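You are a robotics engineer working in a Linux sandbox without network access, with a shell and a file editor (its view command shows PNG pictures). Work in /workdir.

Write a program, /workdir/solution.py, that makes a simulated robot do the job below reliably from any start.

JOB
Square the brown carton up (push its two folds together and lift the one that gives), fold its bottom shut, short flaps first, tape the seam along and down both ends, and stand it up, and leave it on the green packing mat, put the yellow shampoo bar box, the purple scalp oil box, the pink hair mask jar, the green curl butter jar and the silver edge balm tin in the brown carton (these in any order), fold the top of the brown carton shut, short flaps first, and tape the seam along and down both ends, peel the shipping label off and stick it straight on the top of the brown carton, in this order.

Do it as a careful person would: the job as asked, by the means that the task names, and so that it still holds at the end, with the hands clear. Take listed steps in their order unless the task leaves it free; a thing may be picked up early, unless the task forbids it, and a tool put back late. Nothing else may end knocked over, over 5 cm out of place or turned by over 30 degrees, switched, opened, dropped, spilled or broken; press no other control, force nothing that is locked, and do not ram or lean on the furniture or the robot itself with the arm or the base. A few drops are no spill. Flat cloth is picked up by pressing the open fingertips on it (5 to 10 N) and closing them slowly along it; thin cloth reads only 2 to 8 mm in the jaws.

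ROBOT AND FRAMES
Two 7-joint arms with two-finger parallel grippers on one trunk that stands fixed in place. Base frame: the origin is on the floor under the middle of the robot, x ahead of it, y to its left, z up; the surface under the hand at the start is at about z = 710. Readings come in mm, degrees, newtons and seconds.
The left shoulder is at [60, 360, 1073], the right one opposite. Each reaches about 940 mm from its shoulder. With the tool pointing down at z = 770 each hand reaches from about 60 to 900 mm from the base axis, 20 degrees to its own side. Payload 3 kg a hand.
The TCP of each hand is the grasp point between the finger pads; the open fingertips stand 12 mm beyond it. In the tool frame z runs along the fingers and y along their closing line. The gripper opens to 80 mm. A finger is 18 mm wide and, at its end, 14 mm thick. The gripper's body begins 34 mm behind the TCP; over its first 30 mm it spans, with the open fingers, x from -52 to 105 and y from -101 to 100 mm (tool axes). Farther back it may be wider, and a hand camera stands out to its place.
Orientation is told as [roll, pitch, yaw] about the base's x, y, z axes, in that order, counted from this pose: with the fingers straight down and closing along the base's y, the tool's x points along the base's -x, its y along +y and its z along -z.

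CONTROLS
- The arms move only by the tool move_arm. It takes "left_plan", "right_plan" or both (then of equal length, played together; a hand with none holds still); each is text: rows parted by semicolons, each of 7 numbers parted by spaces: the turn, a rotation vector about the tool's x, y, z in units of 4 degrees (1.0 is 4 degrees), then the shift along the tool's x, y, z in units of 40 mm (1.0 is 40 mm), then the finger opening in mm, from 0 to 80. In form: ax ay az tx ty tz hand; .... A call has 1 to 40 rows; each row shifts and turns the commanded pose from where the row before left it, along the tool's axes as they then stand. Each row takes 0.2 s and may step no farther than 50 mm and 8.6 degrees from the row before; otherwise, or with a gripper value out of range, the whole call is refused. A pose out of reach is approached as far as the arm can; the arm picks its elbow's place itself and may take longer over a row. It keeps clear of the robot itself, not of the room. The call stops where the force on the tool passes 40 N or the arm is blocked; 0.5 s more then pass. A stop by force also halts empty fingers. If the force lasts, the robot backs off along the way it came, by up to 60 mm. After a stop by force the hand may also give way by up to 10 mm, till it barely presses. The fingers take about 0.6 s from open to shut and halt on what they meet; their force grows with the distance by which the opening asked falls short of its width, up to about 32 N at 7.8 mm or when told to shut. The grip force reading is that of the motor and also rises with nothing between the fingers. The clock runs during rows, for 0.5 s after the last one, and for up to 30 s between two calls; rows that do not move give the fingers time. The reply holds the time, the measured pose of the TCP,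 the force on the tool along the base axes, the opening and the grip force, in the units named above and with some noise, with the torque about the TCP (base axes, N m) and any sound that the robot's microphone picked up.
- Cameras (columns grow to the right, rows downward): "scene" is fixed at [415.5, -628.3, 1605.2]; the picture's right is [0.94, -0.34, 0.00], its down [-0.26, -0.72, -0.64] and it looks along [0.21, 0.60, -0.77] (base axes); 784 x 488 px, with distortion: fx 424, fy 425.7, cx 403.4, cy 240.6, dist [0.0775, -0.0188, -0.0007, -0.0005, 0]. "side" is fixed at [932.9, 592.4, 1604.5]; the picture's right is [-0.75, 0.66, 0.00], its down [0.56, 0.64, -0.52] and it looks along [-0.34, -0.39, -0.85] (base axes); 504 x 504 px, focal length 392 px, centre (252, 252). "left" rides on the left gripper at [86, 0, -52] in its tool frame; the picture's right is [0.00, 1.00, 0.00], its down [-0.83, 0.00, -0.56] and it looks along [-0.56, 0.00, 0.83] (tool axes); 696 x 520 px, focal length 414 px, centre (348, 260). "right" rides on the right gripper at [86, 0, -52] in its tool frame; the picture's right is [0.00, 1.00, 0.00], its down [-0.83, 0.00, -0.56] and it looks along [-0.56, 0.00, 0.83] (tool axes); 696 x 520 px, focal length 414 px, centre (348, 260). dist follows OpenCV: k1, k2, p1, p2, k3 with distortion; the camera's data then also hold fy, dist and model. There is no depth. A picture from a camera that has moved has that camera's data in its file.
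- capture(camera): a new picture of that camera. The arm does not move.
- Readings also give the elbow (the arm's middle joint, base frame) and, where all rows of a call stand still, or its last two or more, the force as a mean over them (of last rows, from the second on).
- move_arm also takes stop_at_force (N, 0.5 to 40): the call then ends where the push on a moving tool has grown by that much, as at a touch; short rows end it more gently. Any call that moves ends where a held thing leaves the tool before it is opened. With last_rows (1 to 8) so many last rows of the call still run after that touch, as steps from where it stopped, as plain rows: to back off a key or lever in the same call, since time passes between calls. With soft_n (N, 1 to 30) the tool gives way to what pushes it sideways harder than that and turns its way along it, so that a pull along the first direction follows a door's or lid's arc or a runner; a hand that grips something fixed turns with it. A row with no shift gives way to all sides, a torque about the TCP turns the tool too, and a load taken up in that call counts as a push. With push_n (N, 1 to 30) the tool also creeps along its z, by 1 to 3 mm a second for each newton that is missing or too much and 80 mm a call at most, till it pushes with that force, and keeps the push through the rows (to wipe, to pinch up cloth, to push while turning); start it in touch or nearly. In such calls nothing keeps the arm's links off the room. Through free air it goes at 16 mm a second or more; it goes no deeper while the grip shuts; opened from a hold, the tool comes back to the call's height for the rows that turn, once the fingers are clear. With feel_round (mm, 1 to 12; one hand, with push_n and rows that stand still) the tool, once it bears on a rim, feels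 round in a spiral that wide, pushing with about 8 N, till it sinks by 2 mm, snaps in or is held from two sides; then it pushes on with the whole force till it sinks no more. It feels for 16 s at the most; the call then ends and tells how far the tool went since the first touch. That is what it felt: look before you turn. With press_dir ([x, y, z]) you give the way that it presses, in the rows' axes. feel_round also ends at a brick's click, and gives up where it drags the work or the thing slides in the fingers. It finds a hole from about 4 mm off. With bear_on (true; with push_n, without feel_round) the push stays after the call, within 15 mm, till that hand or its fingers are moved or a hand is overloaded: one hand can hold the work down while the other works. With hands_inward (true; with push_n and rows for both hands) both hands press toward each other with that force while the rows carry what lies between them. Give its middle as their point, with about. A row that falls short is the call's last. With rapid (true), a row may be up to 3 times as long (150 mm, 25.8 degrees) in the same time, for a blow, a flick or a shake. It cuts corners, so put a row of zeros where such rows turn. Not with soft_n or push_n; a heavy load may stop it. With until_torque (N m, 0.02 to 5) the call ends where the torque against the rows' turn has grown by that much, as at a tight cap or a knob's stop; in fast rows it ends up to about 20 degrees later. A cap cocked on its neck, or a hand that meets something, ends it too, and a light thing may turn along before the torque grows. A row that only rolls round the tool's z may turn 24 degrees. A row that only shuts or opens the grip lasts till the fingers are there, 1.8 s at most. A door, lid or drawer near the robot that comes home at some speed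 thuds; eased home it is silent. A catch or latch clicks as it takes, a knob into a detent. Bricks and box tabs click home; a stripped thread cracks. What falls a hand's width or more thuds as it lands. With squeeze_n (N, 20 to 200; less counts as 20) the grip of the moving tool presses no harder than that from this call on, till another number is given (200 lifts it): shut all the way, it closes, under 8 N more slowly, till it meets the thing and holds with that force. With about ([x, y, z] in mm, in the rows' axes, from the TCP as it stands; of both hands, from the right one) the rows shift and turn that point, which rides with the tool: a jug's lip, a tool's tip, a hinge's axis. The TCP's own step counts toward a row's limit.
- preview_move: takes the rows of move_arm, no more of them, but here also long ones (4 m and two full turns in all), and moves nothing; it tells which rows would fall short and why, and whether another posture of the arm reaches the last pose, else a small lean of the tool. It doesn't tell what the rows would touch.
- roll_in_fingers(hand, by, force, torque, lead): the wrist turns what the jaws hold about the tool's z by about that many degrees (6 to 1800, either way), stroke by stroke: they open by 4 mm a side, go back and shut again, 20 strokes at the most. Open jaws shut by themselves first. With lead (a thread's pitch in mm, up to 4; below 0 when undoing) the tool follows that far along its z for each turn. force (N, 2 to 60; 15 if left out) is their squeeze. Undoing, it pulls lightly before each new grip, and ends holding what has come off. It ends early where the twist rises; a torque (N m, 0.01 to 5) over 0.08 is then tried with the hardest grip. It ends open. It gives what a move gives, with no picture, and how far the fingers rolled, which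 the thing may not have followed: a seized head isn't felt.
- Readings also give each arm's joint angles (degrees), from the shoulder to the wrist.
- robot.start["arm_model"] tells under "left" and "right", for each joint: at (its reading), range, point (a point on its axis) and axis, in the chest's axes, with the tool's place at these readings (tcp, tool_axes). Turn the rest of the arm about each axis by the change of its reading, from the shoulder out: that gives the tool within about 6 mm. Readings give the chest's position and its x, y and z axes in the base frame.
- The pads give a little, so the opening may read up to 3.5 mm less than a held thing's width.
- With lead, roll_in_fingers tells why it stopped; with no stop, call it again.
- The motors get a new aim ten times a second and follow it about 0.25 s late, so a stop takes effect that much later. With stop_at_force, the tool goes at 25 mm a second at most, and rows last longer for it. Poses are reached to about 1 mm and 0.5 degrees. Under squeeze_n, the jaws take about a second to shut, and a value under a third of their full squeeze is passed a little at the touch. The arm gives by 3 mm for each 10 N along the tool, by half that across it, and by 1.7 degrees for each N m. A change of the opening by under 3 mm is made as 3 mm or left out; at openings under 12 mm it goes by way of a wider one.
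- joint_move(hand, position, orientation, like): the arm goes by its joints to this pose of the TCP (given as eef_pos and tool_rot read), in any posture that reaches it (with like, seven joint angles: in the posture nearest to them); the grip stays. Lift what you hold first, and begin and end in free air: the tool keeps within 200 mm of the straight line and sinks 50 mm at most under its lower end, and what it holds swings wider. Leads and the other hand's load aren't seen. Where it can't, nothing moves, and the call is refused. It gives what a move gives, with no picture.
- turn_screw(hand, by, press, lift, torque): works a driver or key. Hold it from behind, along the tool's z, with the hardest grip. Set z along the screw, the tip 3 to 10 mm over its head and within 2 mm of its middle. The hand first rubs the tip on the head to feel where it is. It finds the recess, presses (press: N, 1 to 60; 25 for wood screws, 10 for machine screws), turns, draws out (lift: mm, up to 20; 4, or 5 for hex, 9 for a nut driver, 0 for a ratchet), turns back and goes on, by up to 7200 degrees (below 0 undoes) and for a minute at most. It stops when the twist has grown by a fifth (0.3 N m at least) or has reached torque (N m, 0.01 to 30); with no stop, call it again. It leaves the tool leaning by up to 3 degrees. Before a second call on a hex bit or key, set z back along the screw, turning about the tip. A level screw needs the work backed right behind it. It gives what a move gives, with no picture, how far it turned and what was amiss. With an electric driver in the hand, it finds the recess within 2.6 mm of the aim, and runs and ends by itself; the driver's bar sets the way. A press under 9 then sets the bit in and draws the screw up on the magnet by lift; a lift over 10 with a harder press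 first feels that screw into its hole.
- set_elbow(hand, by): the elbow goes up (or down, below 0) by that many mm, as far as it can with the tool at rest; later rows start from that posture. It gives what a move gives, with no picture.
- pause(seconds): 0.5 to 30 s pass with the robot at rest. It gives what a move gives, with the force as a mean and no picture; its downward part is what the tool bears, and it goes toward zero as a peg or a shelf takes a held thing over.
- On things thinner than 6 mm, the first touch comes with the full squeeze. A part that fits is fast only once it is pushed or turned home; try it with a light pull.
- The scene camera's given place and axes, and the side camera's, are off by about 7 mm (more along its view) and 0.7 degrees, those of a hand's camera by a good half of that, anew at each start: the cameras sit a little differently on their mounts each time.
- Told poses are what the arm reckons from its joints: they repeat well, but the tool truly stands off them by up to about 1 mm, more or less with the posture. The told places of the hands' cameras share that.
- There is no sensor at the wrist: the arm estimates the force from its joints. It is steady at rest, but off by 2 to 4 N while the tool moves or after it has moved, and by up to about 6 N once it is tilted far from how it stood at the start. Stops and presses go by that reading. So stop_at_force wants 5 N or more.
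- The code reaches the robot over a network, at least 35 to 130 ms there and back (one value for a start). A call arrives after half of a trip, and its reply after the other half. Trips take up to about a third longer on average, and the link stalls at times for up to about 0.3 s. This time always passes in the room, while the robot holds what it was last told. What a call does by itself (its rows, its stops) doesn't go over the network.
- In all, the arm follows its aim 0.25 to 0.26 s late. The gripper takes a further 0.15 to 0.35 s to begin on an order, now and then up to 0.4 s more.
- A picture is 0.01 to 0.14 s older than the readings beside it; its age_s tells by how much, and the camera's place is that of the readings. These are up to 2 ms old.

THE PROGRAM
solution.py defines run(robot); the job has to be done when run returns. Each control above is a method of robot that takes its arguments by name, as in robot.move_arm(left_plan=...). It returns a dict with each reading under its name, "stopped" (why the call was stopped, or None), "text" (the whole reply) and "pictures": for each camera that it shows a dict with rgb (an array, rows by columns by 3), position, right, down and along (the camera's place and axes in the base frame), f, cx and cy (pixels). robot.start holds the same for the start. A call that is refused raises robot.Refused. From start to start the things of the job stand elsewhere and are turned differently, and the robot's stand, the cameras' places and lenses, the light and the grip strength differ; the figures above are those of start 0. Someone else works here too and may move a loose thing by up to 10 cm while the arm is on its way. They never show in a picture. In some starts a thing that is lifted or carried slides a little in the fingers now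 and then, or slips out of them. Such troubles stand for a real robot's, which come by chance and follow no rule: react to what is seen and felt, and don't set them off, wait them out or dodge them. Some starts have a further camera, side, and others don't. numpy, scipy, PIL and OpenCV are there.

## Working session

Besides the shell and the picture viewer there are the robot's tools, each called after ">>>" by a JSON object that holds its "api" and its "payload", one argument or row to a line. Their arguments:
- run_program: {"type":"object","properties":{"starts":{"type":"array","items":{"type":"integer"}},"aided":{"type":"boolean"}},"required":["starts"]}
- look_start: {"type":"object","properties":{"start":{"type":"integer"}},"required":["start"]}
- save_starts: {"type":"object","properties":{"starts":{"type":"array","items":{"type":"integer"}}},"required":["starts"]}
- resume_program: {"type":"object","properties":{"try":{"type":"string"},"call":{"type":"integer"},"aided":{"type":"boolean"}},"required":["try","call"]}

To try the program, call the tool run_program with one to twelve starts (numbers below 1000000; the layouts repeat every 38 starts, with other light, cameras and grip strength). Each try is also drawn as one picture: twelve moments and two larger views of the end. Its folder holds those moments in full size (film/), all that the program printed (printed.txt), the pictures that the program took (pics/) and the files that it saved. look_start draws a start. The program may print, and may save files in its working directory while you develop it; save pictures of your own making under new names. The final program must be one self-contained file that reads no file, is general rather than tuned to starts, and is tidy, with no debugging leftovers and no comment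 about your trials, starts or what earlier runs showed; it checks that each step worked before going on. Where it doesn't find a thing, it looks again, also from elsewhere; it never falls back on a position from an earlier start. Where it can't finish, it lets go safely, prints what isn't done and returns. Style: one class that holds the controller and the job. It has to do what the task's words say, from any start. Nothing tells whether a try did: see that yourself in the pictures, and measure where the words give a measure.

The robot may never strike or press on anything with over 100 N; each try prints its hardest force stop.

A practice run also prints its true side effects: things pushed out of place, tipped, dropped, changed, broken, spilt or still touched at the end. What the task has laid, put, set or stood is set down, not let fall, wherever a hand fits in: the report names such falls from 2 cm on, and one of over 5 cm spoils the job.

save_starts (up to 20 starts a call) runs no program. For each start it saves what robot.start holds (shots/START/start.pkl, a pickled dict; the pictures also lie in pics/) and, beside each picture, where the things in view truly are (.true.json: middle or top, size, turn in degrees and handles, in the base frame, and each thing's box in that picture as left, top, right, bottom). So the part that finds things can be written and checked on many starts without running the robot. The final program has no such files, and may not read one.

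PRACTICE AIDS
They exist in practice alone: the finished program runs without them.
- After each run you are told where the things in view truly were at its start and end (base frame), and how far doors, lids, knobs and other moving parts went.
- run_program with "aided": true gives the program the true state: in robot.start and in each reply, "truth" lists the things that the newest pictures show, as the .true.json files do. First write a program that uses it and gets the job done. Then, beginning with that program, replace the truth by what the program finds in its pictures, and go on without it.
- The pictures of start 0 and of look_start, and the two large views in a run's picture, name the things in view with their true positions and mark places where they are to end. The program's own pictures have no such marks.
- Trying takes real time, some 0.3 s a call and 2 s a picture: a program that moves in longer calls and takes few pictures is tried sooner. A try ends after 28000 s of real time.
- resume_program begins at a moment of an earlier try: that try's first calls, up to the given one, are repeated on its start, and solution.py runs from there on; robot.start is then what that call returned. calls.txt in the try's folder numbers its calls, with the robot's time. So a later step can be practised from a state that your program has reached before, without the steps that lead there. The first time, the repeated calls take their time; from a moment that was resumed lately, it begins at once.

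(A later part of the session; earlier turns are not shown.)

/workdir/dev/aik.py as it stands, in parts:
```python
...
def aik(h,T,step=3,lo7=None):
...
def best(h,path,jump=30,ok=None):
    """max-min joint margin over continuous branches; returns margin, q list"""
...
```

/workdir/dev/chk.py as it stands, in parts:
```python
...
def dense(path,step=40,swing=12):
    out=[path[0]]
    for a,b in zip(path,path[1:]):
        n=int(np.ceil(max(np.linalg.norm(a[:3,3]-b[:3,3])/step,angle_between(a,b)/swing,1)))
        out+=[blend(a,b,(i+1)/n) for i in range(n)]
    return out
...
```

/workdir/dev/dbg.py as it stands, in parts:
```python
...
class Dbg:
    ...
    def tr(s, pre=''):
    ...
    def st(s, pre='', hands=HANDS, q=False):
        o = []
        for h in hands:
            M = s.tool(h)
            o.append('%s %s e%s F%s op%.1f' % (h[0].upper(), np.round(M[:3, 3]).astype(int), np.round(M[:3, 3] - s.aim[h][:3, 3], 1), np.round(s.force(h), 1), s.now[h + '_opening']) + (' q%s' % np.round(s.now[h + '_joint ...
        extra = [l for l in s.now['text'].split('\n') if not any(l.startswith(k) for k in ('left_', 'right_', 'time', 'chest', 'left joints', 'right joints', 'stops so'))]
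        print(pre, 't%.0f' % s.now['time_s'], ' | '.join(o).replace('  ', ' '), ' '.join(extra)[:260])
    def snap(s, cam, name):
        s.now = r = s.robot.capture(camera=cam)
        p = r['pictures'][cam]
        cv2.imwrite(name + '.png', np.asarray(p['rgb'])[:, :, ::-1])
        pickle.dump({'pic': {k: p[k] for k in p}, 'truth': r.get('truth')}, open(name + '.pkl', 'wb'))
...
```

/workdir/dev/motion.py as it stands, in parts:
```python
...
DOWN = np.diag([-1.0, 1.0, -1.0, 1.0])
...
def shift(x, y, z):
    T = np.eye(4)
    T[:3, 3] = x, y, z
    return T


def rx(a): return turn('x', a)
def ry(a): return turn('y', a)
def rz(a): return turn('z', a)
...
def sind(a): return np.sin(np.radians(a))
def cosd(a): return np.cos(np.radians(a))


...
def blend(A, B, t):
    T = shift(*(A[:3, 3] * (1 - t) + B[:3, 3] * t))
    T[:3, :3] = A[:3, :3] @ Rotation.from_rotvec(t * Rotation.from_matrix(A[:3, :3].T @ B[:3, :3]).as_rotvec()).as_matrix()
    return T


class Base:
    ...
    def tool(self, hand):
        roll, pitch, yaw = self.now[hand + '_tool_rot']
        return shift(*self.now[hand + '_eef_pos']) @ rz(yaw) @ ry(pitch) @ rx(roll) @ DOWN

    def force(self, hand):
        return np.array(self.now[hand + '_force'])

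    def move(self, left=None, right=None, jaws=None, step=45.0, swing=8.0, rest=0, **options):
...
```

```bash
cd /workdir; cat > dev/e17.py <<'EOF'
class X(Base, Dbg): pass
def run(robot):
    b = X(robot); b.jaws = {'left': 50, 'right': 50}
    K = shift(674, 111, 712 + 78.5) @ rz(7) @ shift(0, -4, 0)
    def hand(side, gap):
        return shift(0, side * (108.5 + 15 + gap), 0) @ rx(-side * 55) @ rz(-90 * side) @ DOWN
    b.move(shift(0, 20, 140) @ b.aim['left'], K @ hand(-1, 25))
    top = lambda x, g: K @ shift(x, 0, 78.5 + 12 + g) @ rz(-90) @ DOWN
    b.move(top(0, 20)); b.move(top(0, -3), step=5); b.st('press top', ['left']); b.tr()
    b.move(top(-12, -3), step=5); b.st('drag top', ['left']); b.tr()
    K = K @ shift(-10, 0, 0)
    for x, g in ((0, 0), (0, -3), (12, -3), (-12, -3), (0, 20)):
        b.move(right=K @ shift(x, 0, 20) @ hand(-1, g), step=5); b.st('right %d %d' % (x, g)); b.tr()
    b.move(top(0, 50)); b.move(K @ shift(0, 0, 130) @ hand(1, 40), jaws={'left': 0, 'right': 0}); b.move(K @ hand(1, 20), K @ hand(-1, 20))
    for x, z, g in ((0, 0, -3), (0, 10, -3), (10, 10, -3)):
        b.move(*[K @ shift(x, 0, z) @ hand(s, g) for s in (1, -1)], step=5); b.st('shut x%d z%d' % (x, z)); b.tr()
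EOF
cat dev/motion.py dev/dbg.py dev/e17.py > solution.py
```

```text
(no output)
```

>>> {"api": "resume_program", "payload": {
  "try": "018_start0",
  "call": 41,
  "aided": true
}}

```text
start 0: the program ran to its end; ended at 82 s after 15 calls; force stops 0; side effects: pk carton right is still touched; pk carton left is still touched; picture: runs/024_start0/film.png
truly, at the start (base frame, mm): brown carton middle [675.0, 123.0, 714.0], turned -85.0 degrees; green packing mat top [660.0, 55.0, 712.0], turned -90.0 degrees; yellow shampoo bar box middle [687.0, 489.0, 725.0], turned -23.0 degrees; brown carton inside top [631.0, 119.0, 790.0], turned -85.0 degrees; purple scalp oil box middle [729.0, 384.0, 727.0], turned -65.0 degrees; pink hair mask jar middle [592.0, 341.0, 731.0], turned 34.0 degrees; green curl butter jar middle [403.0, 332.0, 731.0], turned 111.0 degrees; silver edge balm tin middle [920.0, 211.0, 724.0], turned 70.0 degrees; shipping label middle [706.0, -417.0, 785.0], turned -95.0 degrees; brown carton back bottom flap middle [600.0, -34.0, 723.0], turned to 0.0 degrees (shut 90.0, open 0.0); brown carton right bottom flap middle [607.0, -64.0, 716.0], turned to -0.0 degrees (shut 90.0, open 0.0); brown carton back wall middle [689.0, -26.0, 723.0], turned to 178.0 degrees (shut 90.0, open 0.0); brown carton front bottom flap middle [586.0, 115.0, 714.0], turned to 0.0 degrees (shut 90.0, open 0.0); brown carton right wall middle [692.0, -56.0, 716.0], turned to 2.0 degrees (shut 90.0, open 0.0); brown carton left bottom flap middle [588.0, 146.0, 720.0], turned to 0.0 degrees (shut 90.0, open 0.0); red tape gun middle [620.0, -250.0, 739.0], turned 0.0 degrees
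truly, at the end (base frame, mm): brown carton middle [672.0, 116.0, 717.0], turned -83.0 degrees; yellow shampoo bar box middle [687.0, 489.0, 725.0], turned -23.0 degrees; purple scalp oil box middle [729.0, 384.0, 727.0], turned -65.0 degrees; green curl butter jar middle [403.0, 332.0, 731.0], turned 111.0 degrees; silver edge balm tin middle [920.0, 211.0, 724.0], turned 70.0 degrees; shipping label middle [706.0, -417.0, 785.0], turned -95.0 degrees; brown carton right wall middle [686.0, 2.0, 796.0], turned to 82.1 degrees (shut 90.0, open 0.0); brown carton left wall middle [660.0, 214.0, 790.0], turned to 82.1 degrees (shut 90.0, open 0.0); brown carton left top flap middle [744.0, 224.0, 790.0], turned to 0.0 degrees (shut 90.0, open 0.0); brown carton right top flap middle [770.0, 12.0, 796.0], turned to -0.0 degrees (shut 90.0, open 0.0); brown carton right bottom flap middle [601.0, -9.0, 796.0], turned to -0.0 degrees (shut 90.0, open 0.0); brown carton left bottom flap middle [575.0, 203.0, 790.0], turned to 0.0 degrees (shut 90.0, open 0.0); brown carton back wall middle [674.0, 100.0, 870.0], turned to 97.9 degrees (shut 90.0, open 0.0); brown carton back top flap middle [762.0, 111.0, 870.0], turned to 0.0 degrees (shut 90.0, open 0.0); brown carton back bottom flap middle [585.0, 89.0, 870.0], turned to 0.0 degrees (shut 90.0, open 0.0); brown carton front top flap middle [760.0, 127.0, 717.0], turned to 0.0 degrees (shut 90.0, open 0.0)
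truly, parts that move: brown carton back bottom flap turns from 90 (shut) to 0 (open) degrees: 0 at the start, 0 to 0 on the way, 0 at the end; brown carton right bottom flap turns from 90 (shut) to 0 (open) degrees: -0 at the start, -0 to -0 on the way, -0 at the end; brown carton back wall turns from 90 (shut) to 0 (open) degrees: 178 at the start, 93 to 178 on the way, 97.9 at the end; brown carton front bottom flap turns from 90 (shut) to 0 (open) degrees: 0 at the start, 0 to 0.3 on the way, 0.3 at the end; brown carton right wall turns from 90 (shut) to 0 (open) degrees: 2 at the start, 2 to 87 on the way, 82.1 at the end; brown carton left bottom flap turns from 90 (shut) to 0 (open) degrees: 0 at the start, 0 to 0 on the way, 0 at the end; brown carton left wall turns from 90 (shut) to 0 (open) degrees: 87 at the start, 82.1 to 87 on the way, 82.1 at the end; brown carton left top flap turns from 90 (shut) to 0 (open) degrees: 0 at the start, 0 to 0 on the way, 0 at the end
press top t64 L [675 107 881] e[ 0.1 -0.2 3.2] F[-2.3 0.5 6.4] op50.1 
   T  C[676.0, 112.0, 714.0] y-85.0 t0 bbf=0.0 btf=0.0 bw=93.3 fbf=0.0 lbf=0.0 ltf=0.0 lw=86.7 rbf=-0.0 rtf=-0.0 rw=86.7
drag top t65 L [664 106 881] e[1.6 0. 3.1] F[2.3 0.5 5.2] op50.1 
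   T  C[671.0, 113.0, 714.0] y-85.0 t0 bbf=0.0 btf=0.0 bw=93.8 fbf=0.3 lbf=0.0 ltf=0.0 lw=86.2 rbf=-0.0 rtf=-0.0 rw=86.2
right 0 0 t67 L [664 106 881] e[1.5 0.4 3. ] F[2.3 1.5 5.2] op50.1 | R [680 -17 811] e[-0. -0.2 0.8] F[-1. -1.1 -1.9] op50.1 
   T  C[671.0, 113.0, 714.0] y-85.0 t0 bbf=0.0 btf=0.0 bw=93.7 fbf=0.3 lbf=0.0 ltf=0.0 lw=86.3 rbf=-0.0 rtf=-0.0 rw=86.3
right 0 -3 t68 L [664 106 881] e[0.9 0.7 2.9] F[0.2 2.5 5.9] op49.8 | R [680 -15 811] e[ 1.1 -1.2 0.1] F[-1.1 -2.8 -1.8] op50.1 
   T  C[670.0, 114.0, 714.0] y-84.0 t0 bbf=0.0 btf=0.0 bw=93.8 fbf=0.3 lbf=0.0 ltf=0.0 lw=86.2 rbf=-0.0 rtf=-0.0 rw=86.2
right 12 -3 t69 L [664 106 881] e[0.9 0.8 2.9] F[0.5 2.2 5.5] op50.1 | R [691 -14 810] e[ 0.1 -1.9 -0.1] F[-2.2 -2.6 -0.4] op49.8 
   T  C[670.0, 114.0, 714.0] y-84.0 t0 bbf=0.0 btf=0.0 bw=93.8 ftf=0.0 lbf=0.0 ltf=0.0 lw=86.2 rbf=-0.0 rtf=-0.0 rw=86.2
right -12 -3 t71 L [664 106 881] e[0.9 0.8 2.9] F[0.7 2.3 5.1] op50.1 | R [668 -16 810] e[ 0.5 -1.1 -0.1] F[-1.9 -4.1 -0.9] op50.1 
   T  C[670.0, 114.0, 714.0] y-84.0 t0 bbf=0.0 btf=0.0 bw=93.9 fbf=0.3 lbf=0.0 ltf=0.0 lw=86.1 rbf=-0.0 rtf=-0.0 rw=86.1
right 0 20 t73 L [664 106 881] e[1.1 0. 2.9] F[1.3 0.5 5.2] op50.1 | R [682 -37 810] e[-0.3 -0.1 -0.3] F[-2.3 -0.9 -1.4] op50.1 
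   T  C[670.0, 114.0, 714.0] y-84.0 t0 bbf=0.0 btf=0.0 bw=94.2 fbf=0.3 lbf=0.0 ltf=0.0 lw=85.8 rbf=-0.0 rtf=-0.0 rw=85.8
shut x0 z0 t80 L [651 229 791] e[0.7 3.5 0.3] F[0.8 6.9 1.4] op0.0 | R [680 -16 790] e[ 1.1 -1.9 -0.5] F[-0.6 -7.2 -0.5] op0.0 
   T  C[671.0, 115.0, 714.0] y-83.0 t0 bbf=0.0 btf=0.0 bw=96.1 fbf=0.3 lbf=0.0 ltf=0.0 lw=83.9 rbf=-0.0 rtf=-0.0 rw=83.9
shut x0 z10 t81 L [651 229 801] e[0.8 3.2 0.4] F[-0.2 5. -0.3] op0.0 | R [680 -16 800] e[ 0.8 -2. -0.3] F[-1. -5.7 0.2] op0.0 
   T  C[671.0, 115.0, 716.0] y-83.0 t1 bbf=0.0 btf=0.0 bw=97.0 fbf=0.3 lbf=0.0 ltf=0.0 lw=83.0 rbf=-0.0 rtf=-0.0 rw=83.0
shut x10 z10 t82 L [660 229 801] e[-0.2 2.8 0.3] F[-1.1 5.3 -0.3] op0.0 | R [690 -14 800] e[ 0.5 -1.8 -0.9] F[-1.2 -5.5 -0.8] op0.0 
   T  C[672.0, 116.0, 717.0] y-83.0 t2 bbf=0.0 btf=0.0 bw=97.9 ftf=0.0 lbf=0.0 ltf=0.0 lw=82.1 rbf=-0.0 rtf=-0.0 rw=82.1
```

```bash
cd /workdir; cut -c1-170 runs/024_start0/printed.txt | head -8
```

```text
press top t64 L [675 107 881] e[ 0.1 -0.2 3.2] F[-2.3 0.5 6.4] op50.1 
   T  C[676.0, 112.0, 714.0] y-85.0 t0 bbf=0.0 btf=0.0 bw=93.3 fbf=0.0 lbf=0.0 ltf=0.0 lw=86.7 rbf=-0.0 rtf=-0.0 rw=86.7
drag top t65 L [664 106 881] e[1.6 0. 3.1] F[2.3 0.5 5.2] op50.1 
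   T  C[671.0, 113.0, 714.0] y-85.0 t0 bbf=0.0 btf=0.0 bw=93.8 fbf=0.3 lbf=0.0 ltf=0.0 lw=86.2 rbf=-0.0 rtf=-0.0 rw=86.2
right 0 0 t67 L [664 106 881] e[1.5 0.4 3. ] F[2.3 1.5 5.2] op50.1 | R [680 -17 811] e[-0. -0.2 0.8] F[-1. -1.1 -1.9] op50.1 
   T  C[671.0, 113.0, 714.0] y-85.0 t0 bbf=0.0 btf=0.0 bw=93.7 fbf=0.3 lbf=0.0 ltf=0.0 lw=86.3 rbf=-0.0 rtf=-0.0 rw=86.3
right 0 -3 t68 L [664 106 881] e[0.9 0.7 2.9] F[0.2 2.5 5.9] op49.8 | R [680 -15 811] e[ 1.1 -1.2 0.1] F[-1.1 -2.8 -1.8] op50.1 
   T  C[670.0, 114.0, 714.0] y-84.0 t0 bbf=0.0 btf=0.0 bw=93.8 fbf=0.3 lbf=0.0 ltf=0.0 lw=86.2 rbf=-0.0 rtf=-0.0 rw=86.2
```

```bash
cd /workdir
cat > /tmp/k.py <<'EOF'
import sys; sys.path.insert(0,'dev')
from chk import *; from aik import *
cases=((600,20),(600,220),(650,120),(700,20),(700,220),(740,200))
print(cases)
for h,azs in (('right',(0,15,30,45,60,75,90)),('left',(0,-15,-30,-45,-60,-90))):
 for cam in (90,-90):
  for az in azs:
    o=[]
    for cx,cy in cases:
        K=shift(cx,cy,790.5)@rz(az)
        g=shift(-110,0,77)@ry(-90)@rz(cam)@DOWN
        pre=shift(0,0,150)@K@shift(-200,0,77)@rz(cam)@DOWN
        p=[pre,K@shift(-60,0,0)@g,K@g,shift(0,0,70)@K@ry(30)@g,shift(0,0,80)@K@ry(60)@g,shift(0,0,47)@K@ry(90)@g]
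        v,qs=best(h,dense(p,50,12))
        o.append('%4d'%v+('(%4d)'%qs[np.abs(qs[:,4]).argmax(),4] if v>0 else '      '))
    print(h,cam,az,' '.join(o))
EOF
python3 /tmp/k.py
```

```text
((600, 20), (600, 220), (650, 120), (700, 20), (700, 220), (740, 200))
right 90 0   33( 123)  -19        -20        -20        -17        -17      
right 90 15   22( 142)  -19        -20        -20        -18        -17      
right 90 30   -7        -19        -20         -7        -18        -15      
right 90 45   -7         -7         -7         -8         -8         -8      
right 90 60  -11         -8         -9        -10         -9         -9      
right 90 75   -9        -10         -9         -9         -9         -9      
right 90 90    2(  28)   -9        -20          4(  27)  -17        -17      
right -90 0    0( 123)  -19        -19        -19        -17        -17      
right -90 15  -18        -18        -18        -17        -17        -16      
right -90 30   -7        -17         -8         -7         -8         -8      
right -90 45   -8         -7         -8         -8         -8         -8      
right -90 60   29(-131)   -8        -20        -20        -18        -17      
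right -90 75   36(-111)  -19        -20        -20        -18        -17      
right -90 90   52(-102)  -19        -20         24(-110)  -17        -17      
left 90 0  -20        -18        -19        -18        -17        -17      
left 90 -15  -18         -7         -7        -17         -7         -7      
left 90 -30   -7        -20        -17         -7         18( 146)   16( 147)
left 90 -45  -17         13( 121)   23( 136)   -8         31( 115)   37( 118)
left 90 -60   26( 127)   26( 116)   31( 115)   20( 118)   43( 111)   42( 105)
left 90 -90   52( 108)   52(  82)   52(  78)   37(  75)   41(  71)   35(  69)
left -90 0   27(-124)    3(-154)   21(-139)   18(-127)    6(-157)    8(-155)
left -90 -15   16(-148)   -7         -8        -20         -7         -7      
left -90 -30   -7         -7         -7         -7         -8         -8      
left -90 -45   -8         -8         -9         -8          2(-114)  -11      
left -90 -60    0( -91)   -9         -9          1(-111)  -10         -9      
left -90 -90    3( -32)    6( -45)    6( -41)    3( -31)    6( -46)    6( -40)
```

```bash
cd /workdir; cat > /tmp/k.py <<'EOF'
import sys; sys.path.insert(0,'dev')
from chk import *; from aik import *
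cases=((590,-45),(590,50),(590,200),(650,120),(690,20),(690,200),(740,200))
print(cases)
for h,cam,sks in (('right',90,(0,-15,-25)),('right',-90,(0,-25)),('left',-90,(0,15,25)),('left',90,(0,25))):
  for sk in sks:
    o=[]
    for cx,cy in cases:
        K=shift(cx,cy,790.5)
        g=shift(-110,0,77)@rz(sk)@ry(-90)@rz(cam)@DOWN
        p=[K@shift(-60,0,0)@g,K@g,shift(0,0,70)@K@ry(30)@g,shift(-20,0,80)@K@ry(60)@g,shift(-40,0,47)@K@ry(90)@g]
        v,qs=best(h,dense(p,50,12))
        o.append('%4d'%v+('(%4d)'%qs[np.abs(qs[:,4]).argmax(),4] if v>0 else '      '))
        if (cx,cy)==(650,120) and v>0: keep=np.round(rd(h,qs[[0,len(qs)//2,-1]])).astype(int).tolist()
    print(h,cam,sk,' '.join(o)); print('      ',keep); keep=None
EOF
python3 /tmp/k.py
```

```text
((590, -45), (590, 50), (590, 200), (650, 120), (690, 20), (690, 200), (740, 200))
right 90 0   27( 127)   42( 114)   14( 108)   21( 115)   35( 122)  -11         -9      
       [[64, 39, 0, 117, -114, 80, 68], [59, 28, -17, 103, -67, 28, 11], [36, 57, 2, 49, -2, 75, -52]]
right 90 -15   34( 116)   46( 113)  -11        -12         14( 108)   -9         -8      
       None
right 90 -25   41( 112)   40( 106)  -10        -11        -12         -8         -7      
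       None
right -90 0    4( 127)    7( 117)  -12        -12        -11        -10         -9      
       None
right -90 -25    4( 112)    0( 106)  -10        -11        -11         -8         -7      
       None
left -90 0   40(-116)   27(-126)    9(-149)   24(-139)   37(-127)   11(-153)    9(-154)
       [[83, 28, -31, 150, -125, 75, 94], [-31, 12, 54, 130, -106, 25, 25], [-14, 36, 42, 96, -27, 58, -53]]
left -90 15   49(-114)   34(-114)   15(-131)   30(-113)   31(-113)   26(-132)   32(-131)
       [[81, 29, -27, 144, -106, 75, 85], [70, 11, -43, 129, -81, 29, 16], [4, 35, 26, 90, -30, 68, -50]]
left -90 25   41( -84)   39(-114)   19(-114)   35(-114)   17(-110)   31(-105)   37(-121)
       [[70, 29, -15, 139, -97, 81, 79], [-38, 43, 82, 126, -104, 84, 13], [17, 36, 12, 85, -30, 75, -50]]
left 90 0    6(-120)    5(-128)  -11        -11        -11        -10         -9      
       None
left 90 25    3(-110)    3(-114)  -12        -12        -11        -11        -10      
       None
```

```bash
cd /workdir; cat > dev/e18.py <<'EOF'
class X(Base, Dbg):
    def sync(b, h):
        b.aim[h] = b.tool(h)
    def jmove(b, h, T, like):
        R = T[:3, :3] @ DOWN[:3, :3]
        b.now = b.robot.joint_move(hand=h, position=[float(v) for v in T[:3, 3]], orientation=[float(v) for v in Rotation.from_matrix(R).as_euler('xyz', degrees=True)], like=like)
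        b.aim[h] = b.tool(h)

def run(robot):
    b = X(robot)
    b.move(shift(0, 40, 200) @ b.aim['left'], shift(0, -20, 80) @ b.aim['right'])
    b.move(shift(520, 200, 1020) @ rz(-90) @ DOWN, shift(520, -330, 1000) @ DOWN, jaws={'left': 40}); b.st('clear', q=True)
    K = shift(676, 112, 790.5) @ rz(5) @ shift(0, -4, 0)
    g = shift(-108, -4, 76.7) @ rz(20) @ ry(-90) @ rz(-90) @ DOWN
    b.move(K @ shift(-50, 0, 80) @ g); b.st('pitched', ['left'], q=True)
    b.move(K @ shift(-50, 0, 0) @ g); b.st('before', ['left'], q=True)
    b.snap('left', 'l0')
    b.move(K @ g, step=20); b.st('at', ['left'], q=True)
    b.move(jaws={'left': 0}, rest=4); b.st('shut', ['left']); b.tr()
    end = shift(640, 40, 0)
    for a, z in ((0, 90), (15, 125), (30, 150), (45, 158), (60, 160), (75, 152), (90, 135)):
        c = blend(K, end, a / 90); c[2, 3] = 712 + z
        b.move(c @ ry(a) @ g, step=20, swing=5); b.st('a%d' % a, ['left'], q=True)
        if a in (0, 45, 90): b.tr()
    for k in range(6):
        b.move(shift(0, 0, -2.5) @ b.aim['left']); b.st('down', ['left'])
        if b.force('left')[2] > 4 and k > 1: break
    b.tr()
    b.move(jaws={'left': 40}, rest=3)
    b.move(shift(0, 0, 80) @ b.aim['left']); b.snap('scene', 'c0'); b.tr()
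    print([t for t in b.now['truth'] if t['name'] in ('brown carton', 'brown carton back wall')])
EOF
cat dev/motion.py dev/dbg.py dev/e18.py > solution.py
```

```text
(no output)
```

>>> {"api": "resume_program", "payload": {
  "try": "011_start0",
  "call": 38,
  "aided": true
}}

```text
start 0: the program ran to its end; ended at 82 s after 22 calls; force stops 0; side effects: none; picture: runs/025_start0/film.png
truly, at the start (base frame, mm): brown carton middle [675.0, 123.0, 714.0], turned -85.0 degrees; green packing mat top [660.0, 55.0, 712.0], turned -90.0 degrees; yellow shampoo bar box middle [687.0, 489.0, 725.0], turned -23.0 degrees; brown carton inside top [631.0, 119.0, 790.0], turned -85.0 degrees; purple scalp oil box middle [729.0, 384.0, 727.0], turned -65.0 degrees; pink hair mask jar middle [592.0, 341.0, 731.0], turned 34.0 degrees; green curl butter jar middle [403.0, 332.0, 731.0], turned 111.0 degrees; silver edge balm tin middle [920.0, 211.0, 724.0], turned 70.0 degrees; shipping label middle [706.0, -417.0, 785.0], turned -95.0 degrees; brown carton back bottom flap middle [600.0, -34.0, 723.0], turned to 0.0 degrees (shut 90.0, open 0.0); brown carton right bottom flap middle [607.0, -64.0, 716.0], turned to -0.0 degrees (shut 90.0, open 0.0); brown carton back wall middle [689.0, -26.0, 723.0], turned to 178.0 degrees (shut 90.0, open 0.0); brown carton front bottom flap middle [586.0, 115.0, 714.0], turned to 0.0 degrees (shut 90.0, open 0.0); brown carton right wall middle [692.0, -56.0, 716.0], turned to 2.0 degrees (shut 90.0, open 0.0); brown carton left bottom flap middle [588.0, 146.0, 720.0], turned to 0.0 degrees (shut 90.0, open 0.0); red tape gun middle [620.0, -250.0, 739.0], turned 0.0 degrees
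truly, at the end (base frame, mm): brown carton middle [564.0, 48.0, 838.0], turned -90.0 degrees; green packing mat top [660.0, 55.0, 712.0], turned -90.0 degrees; yellow shampoo bar box middle [687.0, 489.0, 725.0], turned -23.0 degrees; brown carton inside top [641.0, 48.0, 883.0], turned -90.0 degrees; purple scalp oil box middle [729.0, 384.0, 727.0], turned -65.0 degrees; pink hair mask jar middle [592.0, 341.0, 731.0], turned 34.0 degrees; green curl butter jar middle [403.0, 332.0, 731.0], turned 111.0 degrees; silver edge balm tin middle [920.0, 211.0, 724.0], turned 70.0 degrees; shipping label middle [706.0, -417.0, 785.0], turned -95.0 degrees; brown carton back bottom flap middle [717.0, 37.0, 927.0], turned to 0.2 degrees (shut 90.0, open 0.0); brown carton right bottom flap middle [641.0, -65.0, 923.0], turned to -0.0 degrees (shut 90.0, open 0.0); brown carton left bottom flap middle [640.0, 149.0, 923.0], turned to 0.0 degrees (shut 90.0, open 0.0); brown carton front bottom flap middle [564.0, 48.0, 927.0], turned to 0.0 degrees (shut 90.0, open 0.0); brown carton back wall middle [717.0, 37.0, 838.0], turned to 94.5 degrees (shut 90.0, open 0.0); brown carton right wall middle [641.0, -65.0, 838.0], turned to 85.5 degrees (shut 90.0, open 0.0); brown carton left wall middle [640.0, 149.0, 838.0], turned to 85.5 degrees (shut 90.0, open 0.0)
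truly, parts that move: brown carton back bottom flap turns from 90 (shut) to 0 (open) degrees: 0 at the start, -2.7 to 1.2 on the way, 0.2 at the end; brown carton right bottom flap turns from 90 (shut) to 0 (open) degrees: -0 at the start, -0 to -0 on the way, -0 at the end; brown carton back wall turns from 90 (shut) to 0 (open) degrees: 178 at the start, 93 to 178 on the way, 94.5 at the end; brown carton front bottom flap turns from 90 (shut) to 0 (open) degrees: 0 at the start, 0 to 0 on the way, 0 at the end; brown carton right wall turns from 90 (shut) to 0 (open) degrees: 2 at the start, 2 to 87 on the way, 85.5 at the end; brown carton left bottom flap turns from 90 (shut) to 0 (open) degrees: 0 at the start, 0 to 0 on the way, 0 at the end; brown carton left wall turns from 90 (shut) to 0 (open) degrees: 87 at the start, 85.5 to 87 on the way, 85.5 at the end; brown carton left top flap turns from 90 (shut) to 0 (open) degrees: 0 at the start, 0 to 0 on the way, 0 at the end
clear t58 L [ 520 200 1021] e[ 0. -0.5 0.7] F[-0.6 0. -0.6] op40.0 q[-29 -10 47 134  9 53 -78] | R [ 520 -331 1000] e[ 0.4 -0.6 0.2] F[ 0.5 -0.6 -0.2] op40.0 q[ 7 -10 -3 141 -1 48  4] 
pitched t61 L [520 90 947] e[ 0.5 -0.6 0.2] F[-1.9 2.1 0.5] op40.0 q[-46 -99 106 143  8 14 11] 
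before t62 L [519 91 867] e[ 0.  0.4 -0.6] F[-3.3 2.1 0.5] op40.0 q[-49 -99 112 138 -6 17 30] 
at t63 L [570 95 867] e[ 0.8 -0. -0.3] F[-4.9 1.5 0.2] op40.0 q[-59 -99 109 132 -16 14 36] 
shut t65 L [570 95 867] e[ 0.8 0.3 -0.3] F[-4.5 1.7 0.3] op3.1 
   T  C[676.0, 112.0, 714.0] y-85.0 t0 bbf=0.4 btf=0.0 bw=93.0 fbf=0.0 lbf=0.0 lw=87.0 rbf=-0.0 rw=87.0
a0 t66 L [570 95 878] e[ 0.6 0.6 -0.4] F[-1.4 1.4 -1.5] op3.1 q[-59 -97 108 133 -18 13 37] 
   T  C[672.0, 112.0, 723.0] y-85.0 t1 bbf=1.1 btf=0.0 bw=93.0 fbf=0.0 lbf=0.0 lw=87.0 rbf=-0.0 rw=87.0
a15 t68 L [587 86 939] e[ 0.9 -0.2 -0.3] F[-3.6 0.4 -1. ] op3.1 q[-66 -76 100 134 -29  8 23] 
a30 t69 L [610 78 982] e[ 0.2 -0.3 -0.5] F[-2.  0.7 -1.2] op3.1 q[-72 -51 101 129 -33 15  3] 
a45 t70 L [ 637  68 1000] e[ 0.6 -0.9 -0.5] F[-2.3 1. -1.6] op3.1 q[-85 -34 113 119 -29 27 -18] 
   T  C[603.0, 77.0, 816.0] y-88.0 t45 bbf=0.4 btf=0.0 bw=94.0 fbf=0.0 lbf=0.0 lw=86.0 rbf=-0.0 rw=86.0
a60 t72 L [ 665  59 1004] e[ 0.6 -0.3 0.1] F[-1.9 1.9 -1.7] op3.1 q[-103 -31 129 106 -15  41 -39] 
a75 t73 L [693 47 988] e[ 0.7 -1.3 0.2] F[-1.7 1.5 -1. ] op3.1 q[-118 -38 141  89  -3  58 -55] 
a90 t75 L [718 36 955] e[ 1.1 -0.4 0.3] F[-0.3 1.4 -1. ] op3.1 q[-128 -54 143  62  12  80 -67] 
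   T  C[568.0, 46.0, 839.0] y-90.0 t87 bbf=-2.7 btf=0.0 bw=94.1 fbf=0.0 lbf=0.0 lw=85.9 rbf=-0.0 rw=85.9
down t76 L [718 36 952] e[ 1. -0.2 -0.7] F[0. 1.4 0. ] op3.1 
down t76 L [718 36 950] e[ 1.1 -0.4 0. ] F[-0.3 0.9 0. ] op3.1 
down t77 L [717 36 947] e[ 0.2 -0.2 -0.2] F[ 0.  0.1 -0.2] op3.1 
down t78 L [717 36 946] e[ 0.2 -0.3 0.6] F[-0.4 -0.1 0.2] op3.1 
down t79 L [717 36 946] e[ 0.3 -0.5 3. ] F[-1.1 0.8 5. ] op3.1 
   T  C[564.0, 48.0, 839.0] y-90.0 t90 bbf=0.2 btf=0.1 bw=94.5 fbf=0.0 lbf=0.0 lw=85.5 rbf=-0.0 rw=85.5
   T  C[564.0, 48.0, 838.0] y-90.0 t90 bbf=0.2 bw=94.5 fbf=0.0 lbf=0.0 lw=85.5 rbf=-0.0 rw=85.5
[{'name': 'brown carton', 'centre': [564.0, 48.0, 838.0], 'size': [210.0, 101.0, 4.0], 'yaw': -90.0, 'tilt': 90, 'foot_top_z': [788.0, 889.0]}, {'name': 'brown carton back wall', 'centre': [717.0, 37.0, 838.0], 'moves': 'turns', 'axis': [0.0, 0.0, 1.0], 'pivot': [716.0, -68.0, 838.0], 'now': 94.5, 'shut_open': [90.0, 0.0]}]
```

```bash
cd /workdir; cut -c1-250 runs/025_start0/printed.txt | head -9
```

```text
clear t58 L [ 520 200 1021] e[ 0. -0.5 0.7] F[-0.6 0. -0.6] op40.0 q[-29 -10 47 134  9 53 -78] | R [ 520 -331 1000] e[ 0.4 -0.6 0.2] F[ 0.5 -0.6 -0.2] op40.0 q[ 7 -10 -3 141 -1 48  4] 
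pitched t61 L [520 90 947] e[ 0.5 -0.6 0.2] F[-1.9 2.1 0.5] op40.0 q[-46 -99 106 143  8 14 11] 
before t62 L [519 91 867] e[ 0.  0.4 -0.6] F[-3.3 2.1 0.5] op40.0 q[-49 -99 112 138 -6 17 30] 
at t63 L [570 95 867] e[ 0.8 -0. -0.3] F[-4.9 1.5 0.2] op40.0 q[-59 -99 109 132 -16 14 36] 
shut t65 L [570 95 867] e[ 0.8 0.3 -0.3] F[-4.5 1.7 0.3] op3.1 
   T  C[676.0, 112.0, 714.0] y-85.0 t0 bbf=0.4 btf=0.0 bw=93.0 fbf=0.0 lbf=0.0 lw=87.0 rbf=-0.0 rw=87.0
a0 t66 L [570 95 878] e[ 0.6 0.6 -0.4] F[-1.4 1.4 -1.5] op3.1 q[-59 -97 108 133 -18 13 37] 
   T  C[672.0, 112.0, 723.0] y-85.0 t1 bbf=1.1 btf=0.0 bw=93.0 fbf=0.0 lbf=0.0 lw=87.0 rbf=-0.0 rw=87.0
a15 t68 L [587 86 939] e[ 0.9 -0.2 -0.3] F[-3.6 0.4 -1. ] op3.1 q[-66 -76 100 134 -29  8 23] 
```

```bash
cd /workdir
tail -1 runs/025_start0/calls.txt
cat >> dev/dbg.py <<'EOF'
    def jmove(b, h, T, like):
        R = T[:3, :3] @ DOWN[:3, :3]
        b.now = b.robot.joint_move(hand=h, position=[float(v) for v in T[:3, 3]], orientation=[float(v) for v in Rotation.from_matrix(R).as_euler('xyz', degrees=True)], like=like)
        b.aim[h] = b.tool(h)
    def fl(s, pre=''):
        d = {t['name']: t for t in s.now.get('truth') or []}
        c = d.get('brown carton')
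        print('   F', pre, c and (c['centre'], c['yaw'], c['tilt']), ' '.join(sorted(''.join(w[0] for w in n.split()[2:]) + '=%.0f' % t['now'] for n, t in d.items() if 'now' in t and (abs(t['now']) > 1.5) and n[13:] not in ('back wall', 'left wall'))))
EOF
cat > dev/e19.py <<'EOF'
class X(Base, Dbg): pass
def run(robot):
    b = X(robot)
    C = shift(640.5, 42.5, 889) @ rz(-4.5)
    b.jmove('left', shift(600, 260, 1050) @ DOWN, [0, 10, 0, 120, 0, 60, 0]); b.st('jm', ['left'], q=True)
    def push(side, a, r=42, gap=0):
        u = 105 - r * sind(a) + (3.5 + gap) * cosd(a); z = r * cosd(a) + (3.5 + gap) * sind(a)
        corner = 54 if a < 85 else 42
        return C @ shift(0, side * u, z) @ rx(-side * 5) @ shift(0, side * corner, 12) @ DOWN
    def both(*a, **k): return [push(s, *a, **k) for s in (1, -1)]
    b.move(*[shift(0, 0, 80) @ p for p in both(0, gap=15)], jaws={'left': 80, 'right': 80})
    b.move(*both(0, gap=12)); b.st('ready', q=True); b.snap('left', 'l0'); b.snap('side', 's0')
    def arc(angles):
        b.move([push(1, a) for a in angles], [push(-1, a) for a in angles], step=12); b.st('a%d' % angles[-1]); b.fl()
    arc([0, 15, 30]); arc([45, 60]); arc([75, 84, 90]); arc([84, 70, 50, 30])
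    arc([50, 70, 84, 90]); b.now = robot.pause(seconds=8); b.st('held'); arc([84, 70, 50, 30])
    arc([50, 70, 84, 90, 100]); arc([110]); arc([90, 84, 70, 50, 30])
EOF
cat dev/motion.py dev/dbg.py dev/e19.py > solution.py
```

```text
60 82.3 s capture
```

>>> {"api": "resume_program", "payload": {
  "try": "025_start0",
  "call": 60,
  "aided": true
}}

```text
start 0: the program ran to its end; ended at 115 s after 15 calls; force stops 0; side effects: none; picture: runs/026_start0/film.png
truly, at the start (base frame, mm): brown carton middle [675.0, 123.0, 714.0], turned -85.0 degrees; green packing mat top [660.0, 55.0, 712.0], turned -90.0 degrees; yellow shampoo bar box middle [687.0, 489.0, 725.0], turned -23.0 degrees; brown carton inside top [631.0, 119.0, 790.0], turned -85.0 degrees; purple scalp oil box middle [729.0, 384.0, 727.0], turned -65.0 degrees; pink hair mask jar middle [592.0, 341.0, 731.0], turned 34.0 degrees; green curl butter jar middle [403.0, 332.0, 731.0], turned 111.0 degrees; silver edge balm tin middle [920.0, 211.0, 724.0], turned 70.0 degrees; shipping label middle [706.0, -417.0, 785.0], turned -95.0 degrees; brown carton back bottom flap middle [600.0, -34.0, 723.0], turned to 0.0 degrees (shut 90.0, open 0.0); brown carton right bottom flap middle [607.0, -64.0, 716.0], turned to -0.0 degrees (shut 90.0, open 0.0); brown carton back wall middle [689.0, -26.0, 723.0], turned to 178.0 degrees (shut 90.0, open 0.0); brown carton front bottom flap middle [586.0, 115.0, 714.0], turned to 0.0 degrees (shut 90.0, open 0.0); brown carton right wall middle [692.0, -56.0, 716.0], turned to 2.0 degrees (shut 90.0, open 0.0); brown carton left bottom flap middle [588.0, 146.0, 720.0], turned to 0.0 degrees (shut 90.0, open 0.0); red tape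 gun middle [620.0, -250.0, 739.0], turned 0.0 degrees
truly, at the end (base frame, mm): brown carton middle [564.0, 46.0, 838.0], turned -91.0 degrees; yellow shampoo bar box middle [687.0, 489.0, 725.0], turned -23.0 degrees; brown carton inside top [641.0, 45.0, 883.0], turned -91.0 degrees; purple scalp oil box middle [729.0, 384.0, 727.0], turned -65.0 degrees; pink hair mask jar middle [592.0, 341.0, 731.0], turned 34.0 degrees; green curl butter jar middle [403.0, 332.0, 731.0], turned 111.0 degrees; silver edge balm tin middle [920.0, 211.0, 724.0], turned 70.0 degrees; shipping label middle [706.0, -417.0, 785.0], turned -95.0 degrees; brown carton right bottom flap middle [641.0, -35.0, 909.0], turned to 52.1 degrees (shut 90.0, open 0.0); brown carton left bottom flap middle [641.0, 118.0, 908.0], turned to 52.5 degrees (shut 90.0, open 0.0); brown carton right wall middle [640.0, -65.0, 838.0], turned to 87.4 degrees (shut 90.0, open 0.0); brown carton left wall middle [642.0, 149.0, 838.0], turned to 87.4 degrees (shut 90.0, open 0.0); brown carton front bottom flap middle [563.0, 46.0, 927.0], turned to -1.5 degrees (shut 90.0, open 0.0); brown carton back bottom flap middle [719.0, 38.0, 927.0], turned to -1.5 degrees (shut 90.0, open 0.0); brown carton right top flap middle [640.0, -65.0, 754.0], turned to -0.0 degrees (shut 90.0, open 0.0); brown carton left top flap middle [642.0, 149.0, 754.0], turned to 0.0 degrees (shut 90.0, open 0.0)
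truly, parts that move: brown carton back bottom flap turns from 90 (shut) to 0 (open) degrees: 0 at the start, -2.7 to 1.2 on the way, -1.5 at the end; brown carton right bottom flap turns from 90 (shut) to 0 (open) degrees: -0 at the start, -0 to 100 on the way, 52.1 at the end; brown carton back wall turns from 90 (shut) to 0 (open) degrees: 178 at the start, 92.7 to 178 on the way, 92.7 at the end; brown carton front bottom flap turns from 90 (shut) to 0 (open) degrees: 0 at the start, -2.4 to 0 on the way, -1.5 at the end; brown carton right wall turns from 90 (shut) to 0 (open) degrees: 2 at the start, 2 to 87.4 on the way, 87.4 at the end; brown carton left bottom flap turns from 90 (shut) to 0 (open) degrees: 0 at the start, 0 to 101.1 on the way, 52.5 at the end; brown carton left wall turns from 90 (shut) to 0 (open) degrees: 87 at the start, 84.5 to 87.4 on the way, 87.4 at the end; brown carton left top flap turns from 90 (shut) to 0 (open) degrees: 0 at the start, 0 to 0 on the way, 0 at the end
jm t87 L [ 600 260 1050] e[0. 0. 0.] F[ 1.  1.2 -0.1] op40.3 q[ -2  1 12 120  0 58 11] 
ready t90 L [654 218 937] e[ 0.  0.9 -0.8] F[ 0.6 0. -0.2] op80.1 q[ 0 20 13 114  1 46  8] | R [ 627 -132 938] e[ 0.4 0.5 -0. ] F[ 0.1 -0.3 0. ] op80.1 q[ 16 19  6 114  4 45 23] 
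a30 t92 L [652 186 934] e[-0.  2.3 -0.1] F[-0.6 5.4 2.2] op79.2 | R [ 629 -101 935] e[ 0. -1.9 0.5] F[ 0.9 -4.4 0.7] op79.2 
   F  ([565.0, 49.0, 838.0], -90.0, 90) lbf=24 rbf=23 rw=84
a60 t93 L [651 169 922] e[0.7 1.8 2.1] F[0.4 6.7 4.8] op79.2 | R [631 -83 922] e[ 0. -0.9 2. ] F[-0.3 -3.1 3.1] op79.5 
   F  ([565.0, 49.0, 838.0], -90.0, 90) bbf=-2 fbf=-2 lbf=50 rbf=51 rw=85
a90 t94 L [650 150 902] e[0.8 1.8 1.3] F[2.5 5.4 4.1] op79.5 | R [632 -63 902] e[-0.3 -0.2 1.7] F[-2.5 -5.3 3.8] op79.5 
   F  ([565.0, 47.0, 838.0], -91.0, 90) lbf=81 rbf=80 rw=87
a30 t96 L [652 185 935] e[-0.1 0.7 0.2] F[-0.1 0.1 -0.9] op80.1 | R [630 -99 934] e[ 0.1 -0.4 -0.3] F[ 0.3 0.5 -2.3] op80.1 
   F  ([565.0, 47.0, 838.0], -91.0, 90) lbf=40 rbf=40 rw=87
a90 t98 L [649 150 901] e[0.5 1.7 0.5] F[0.4 4.1 4. ] op79.5 | R [632 -64 902] e[-0.2 -0.6 1.1] F[-0.5 -4.5 2.4] op79.5 
   F  ([565.0, 46.0, 838.0], -91.0, 90) lbf=82 rbf=82 rw=87
held t107 L [649 150 901] e[0.5 1.6 0.4] F[1.2 3.7 3.4] op79.5 | R [632 -63 902] e[-0.2 -0.3 0.9] F[ 0. -4.2 2.2] op79.5 
a30 t109 L [652 185 933] e[ 0.8 0.8 -1. ] F[-0.1 -0.2 -0.8] op80.1 | R [629 -99 934] e[ 0.  0.2 -0.4] F[-1.2 -1. -3.5] op80.1 
   F  ([564.0, 46.0, 838.0], -91.0, 90) lbf=48 rbf=48 rw=87
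a100 t111 L [649 149 894] e[0.3 1. 1. ] F[0.6 3.3 4. ] op79.8 | R [632 -63 895] e[-0.2 0.3 1.5] F[-1.5 -0.6 1.8] op79.8 
   F  ([565.0, 46.0, 838.0], -91.0, 90) lbf=91 rbf=90 rw=87
a110 t112 L [650 150 887] e[0.6 0.3 1.2] F[-1.2 2.6 5.8] op79.8 | R [632 -63 888] e[-0.1 1.  1.5] F[-0.4 -0.8 2.3] op79.8 
   F  ([565.0, 46.0, 838.0], -91.0, 90) lbf=101 rbf=100 rw=87
a30 t114 L [652 184 934] e[ 0.5 0.2 -0.7] F[ 0.1 0.3 -0.7] op80.1 | R [629 -99 934] e[-0.5 0.2 -0.6] F[-1.4 0. -0.8] op80.1 
   F  ([564.0, 46.0, 838.0], -91.0, 90) lbf=52 rbf=52 rw=87
```

```bash
cd /workdir; cut -c1-250 runs/026_start0/printed.txt | head -6
```

```text
jm t87 L [ 600 260 1050] e[0. 0. 0.] F[ 1.  1.2 -0.1] op40.3 q[ -2  1 12 120  0 58 11] 
ready t90 L [654 218 937] e[ 0.  0.9 -0.8] F[ 0.6 0. -0.2] op80.1 q[ 0 20 13 114  1 46  8] | R [ 627 -132 938] e[ 0.4 0.5 -0. ] F[ 0.1 -0.3 0. ] op80.1 q[ 16 19  6 114  4 45 23] 
a30 t92 L [652 186 934] e[-0.  2.3 -0.1] F[-0.6 5.4 2.2] op79.2 | R [ 629 -101 935] e[ 0. -1.9 0.5] F[ 0.9 -4.4 0.7] op79.2 
   F  ([565.0, 49.0, 838.0], -90.0, 90) lbf=24 rbf=23 rw=84
a60 t93 L [651 169 922] e[0.7 1.8 2.1] F[0.4 6.7 4.8] op79.2 | R [631 -83 922] e[ 0. -0.9 2. ] F[-0.3 -3.1 3.1] op79.5 
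   F  ([565.0, 49.0, 838.0], -90.0, 90) bbf=-2 fbf=-2 lbf=50 rbf=51 rw=85
```

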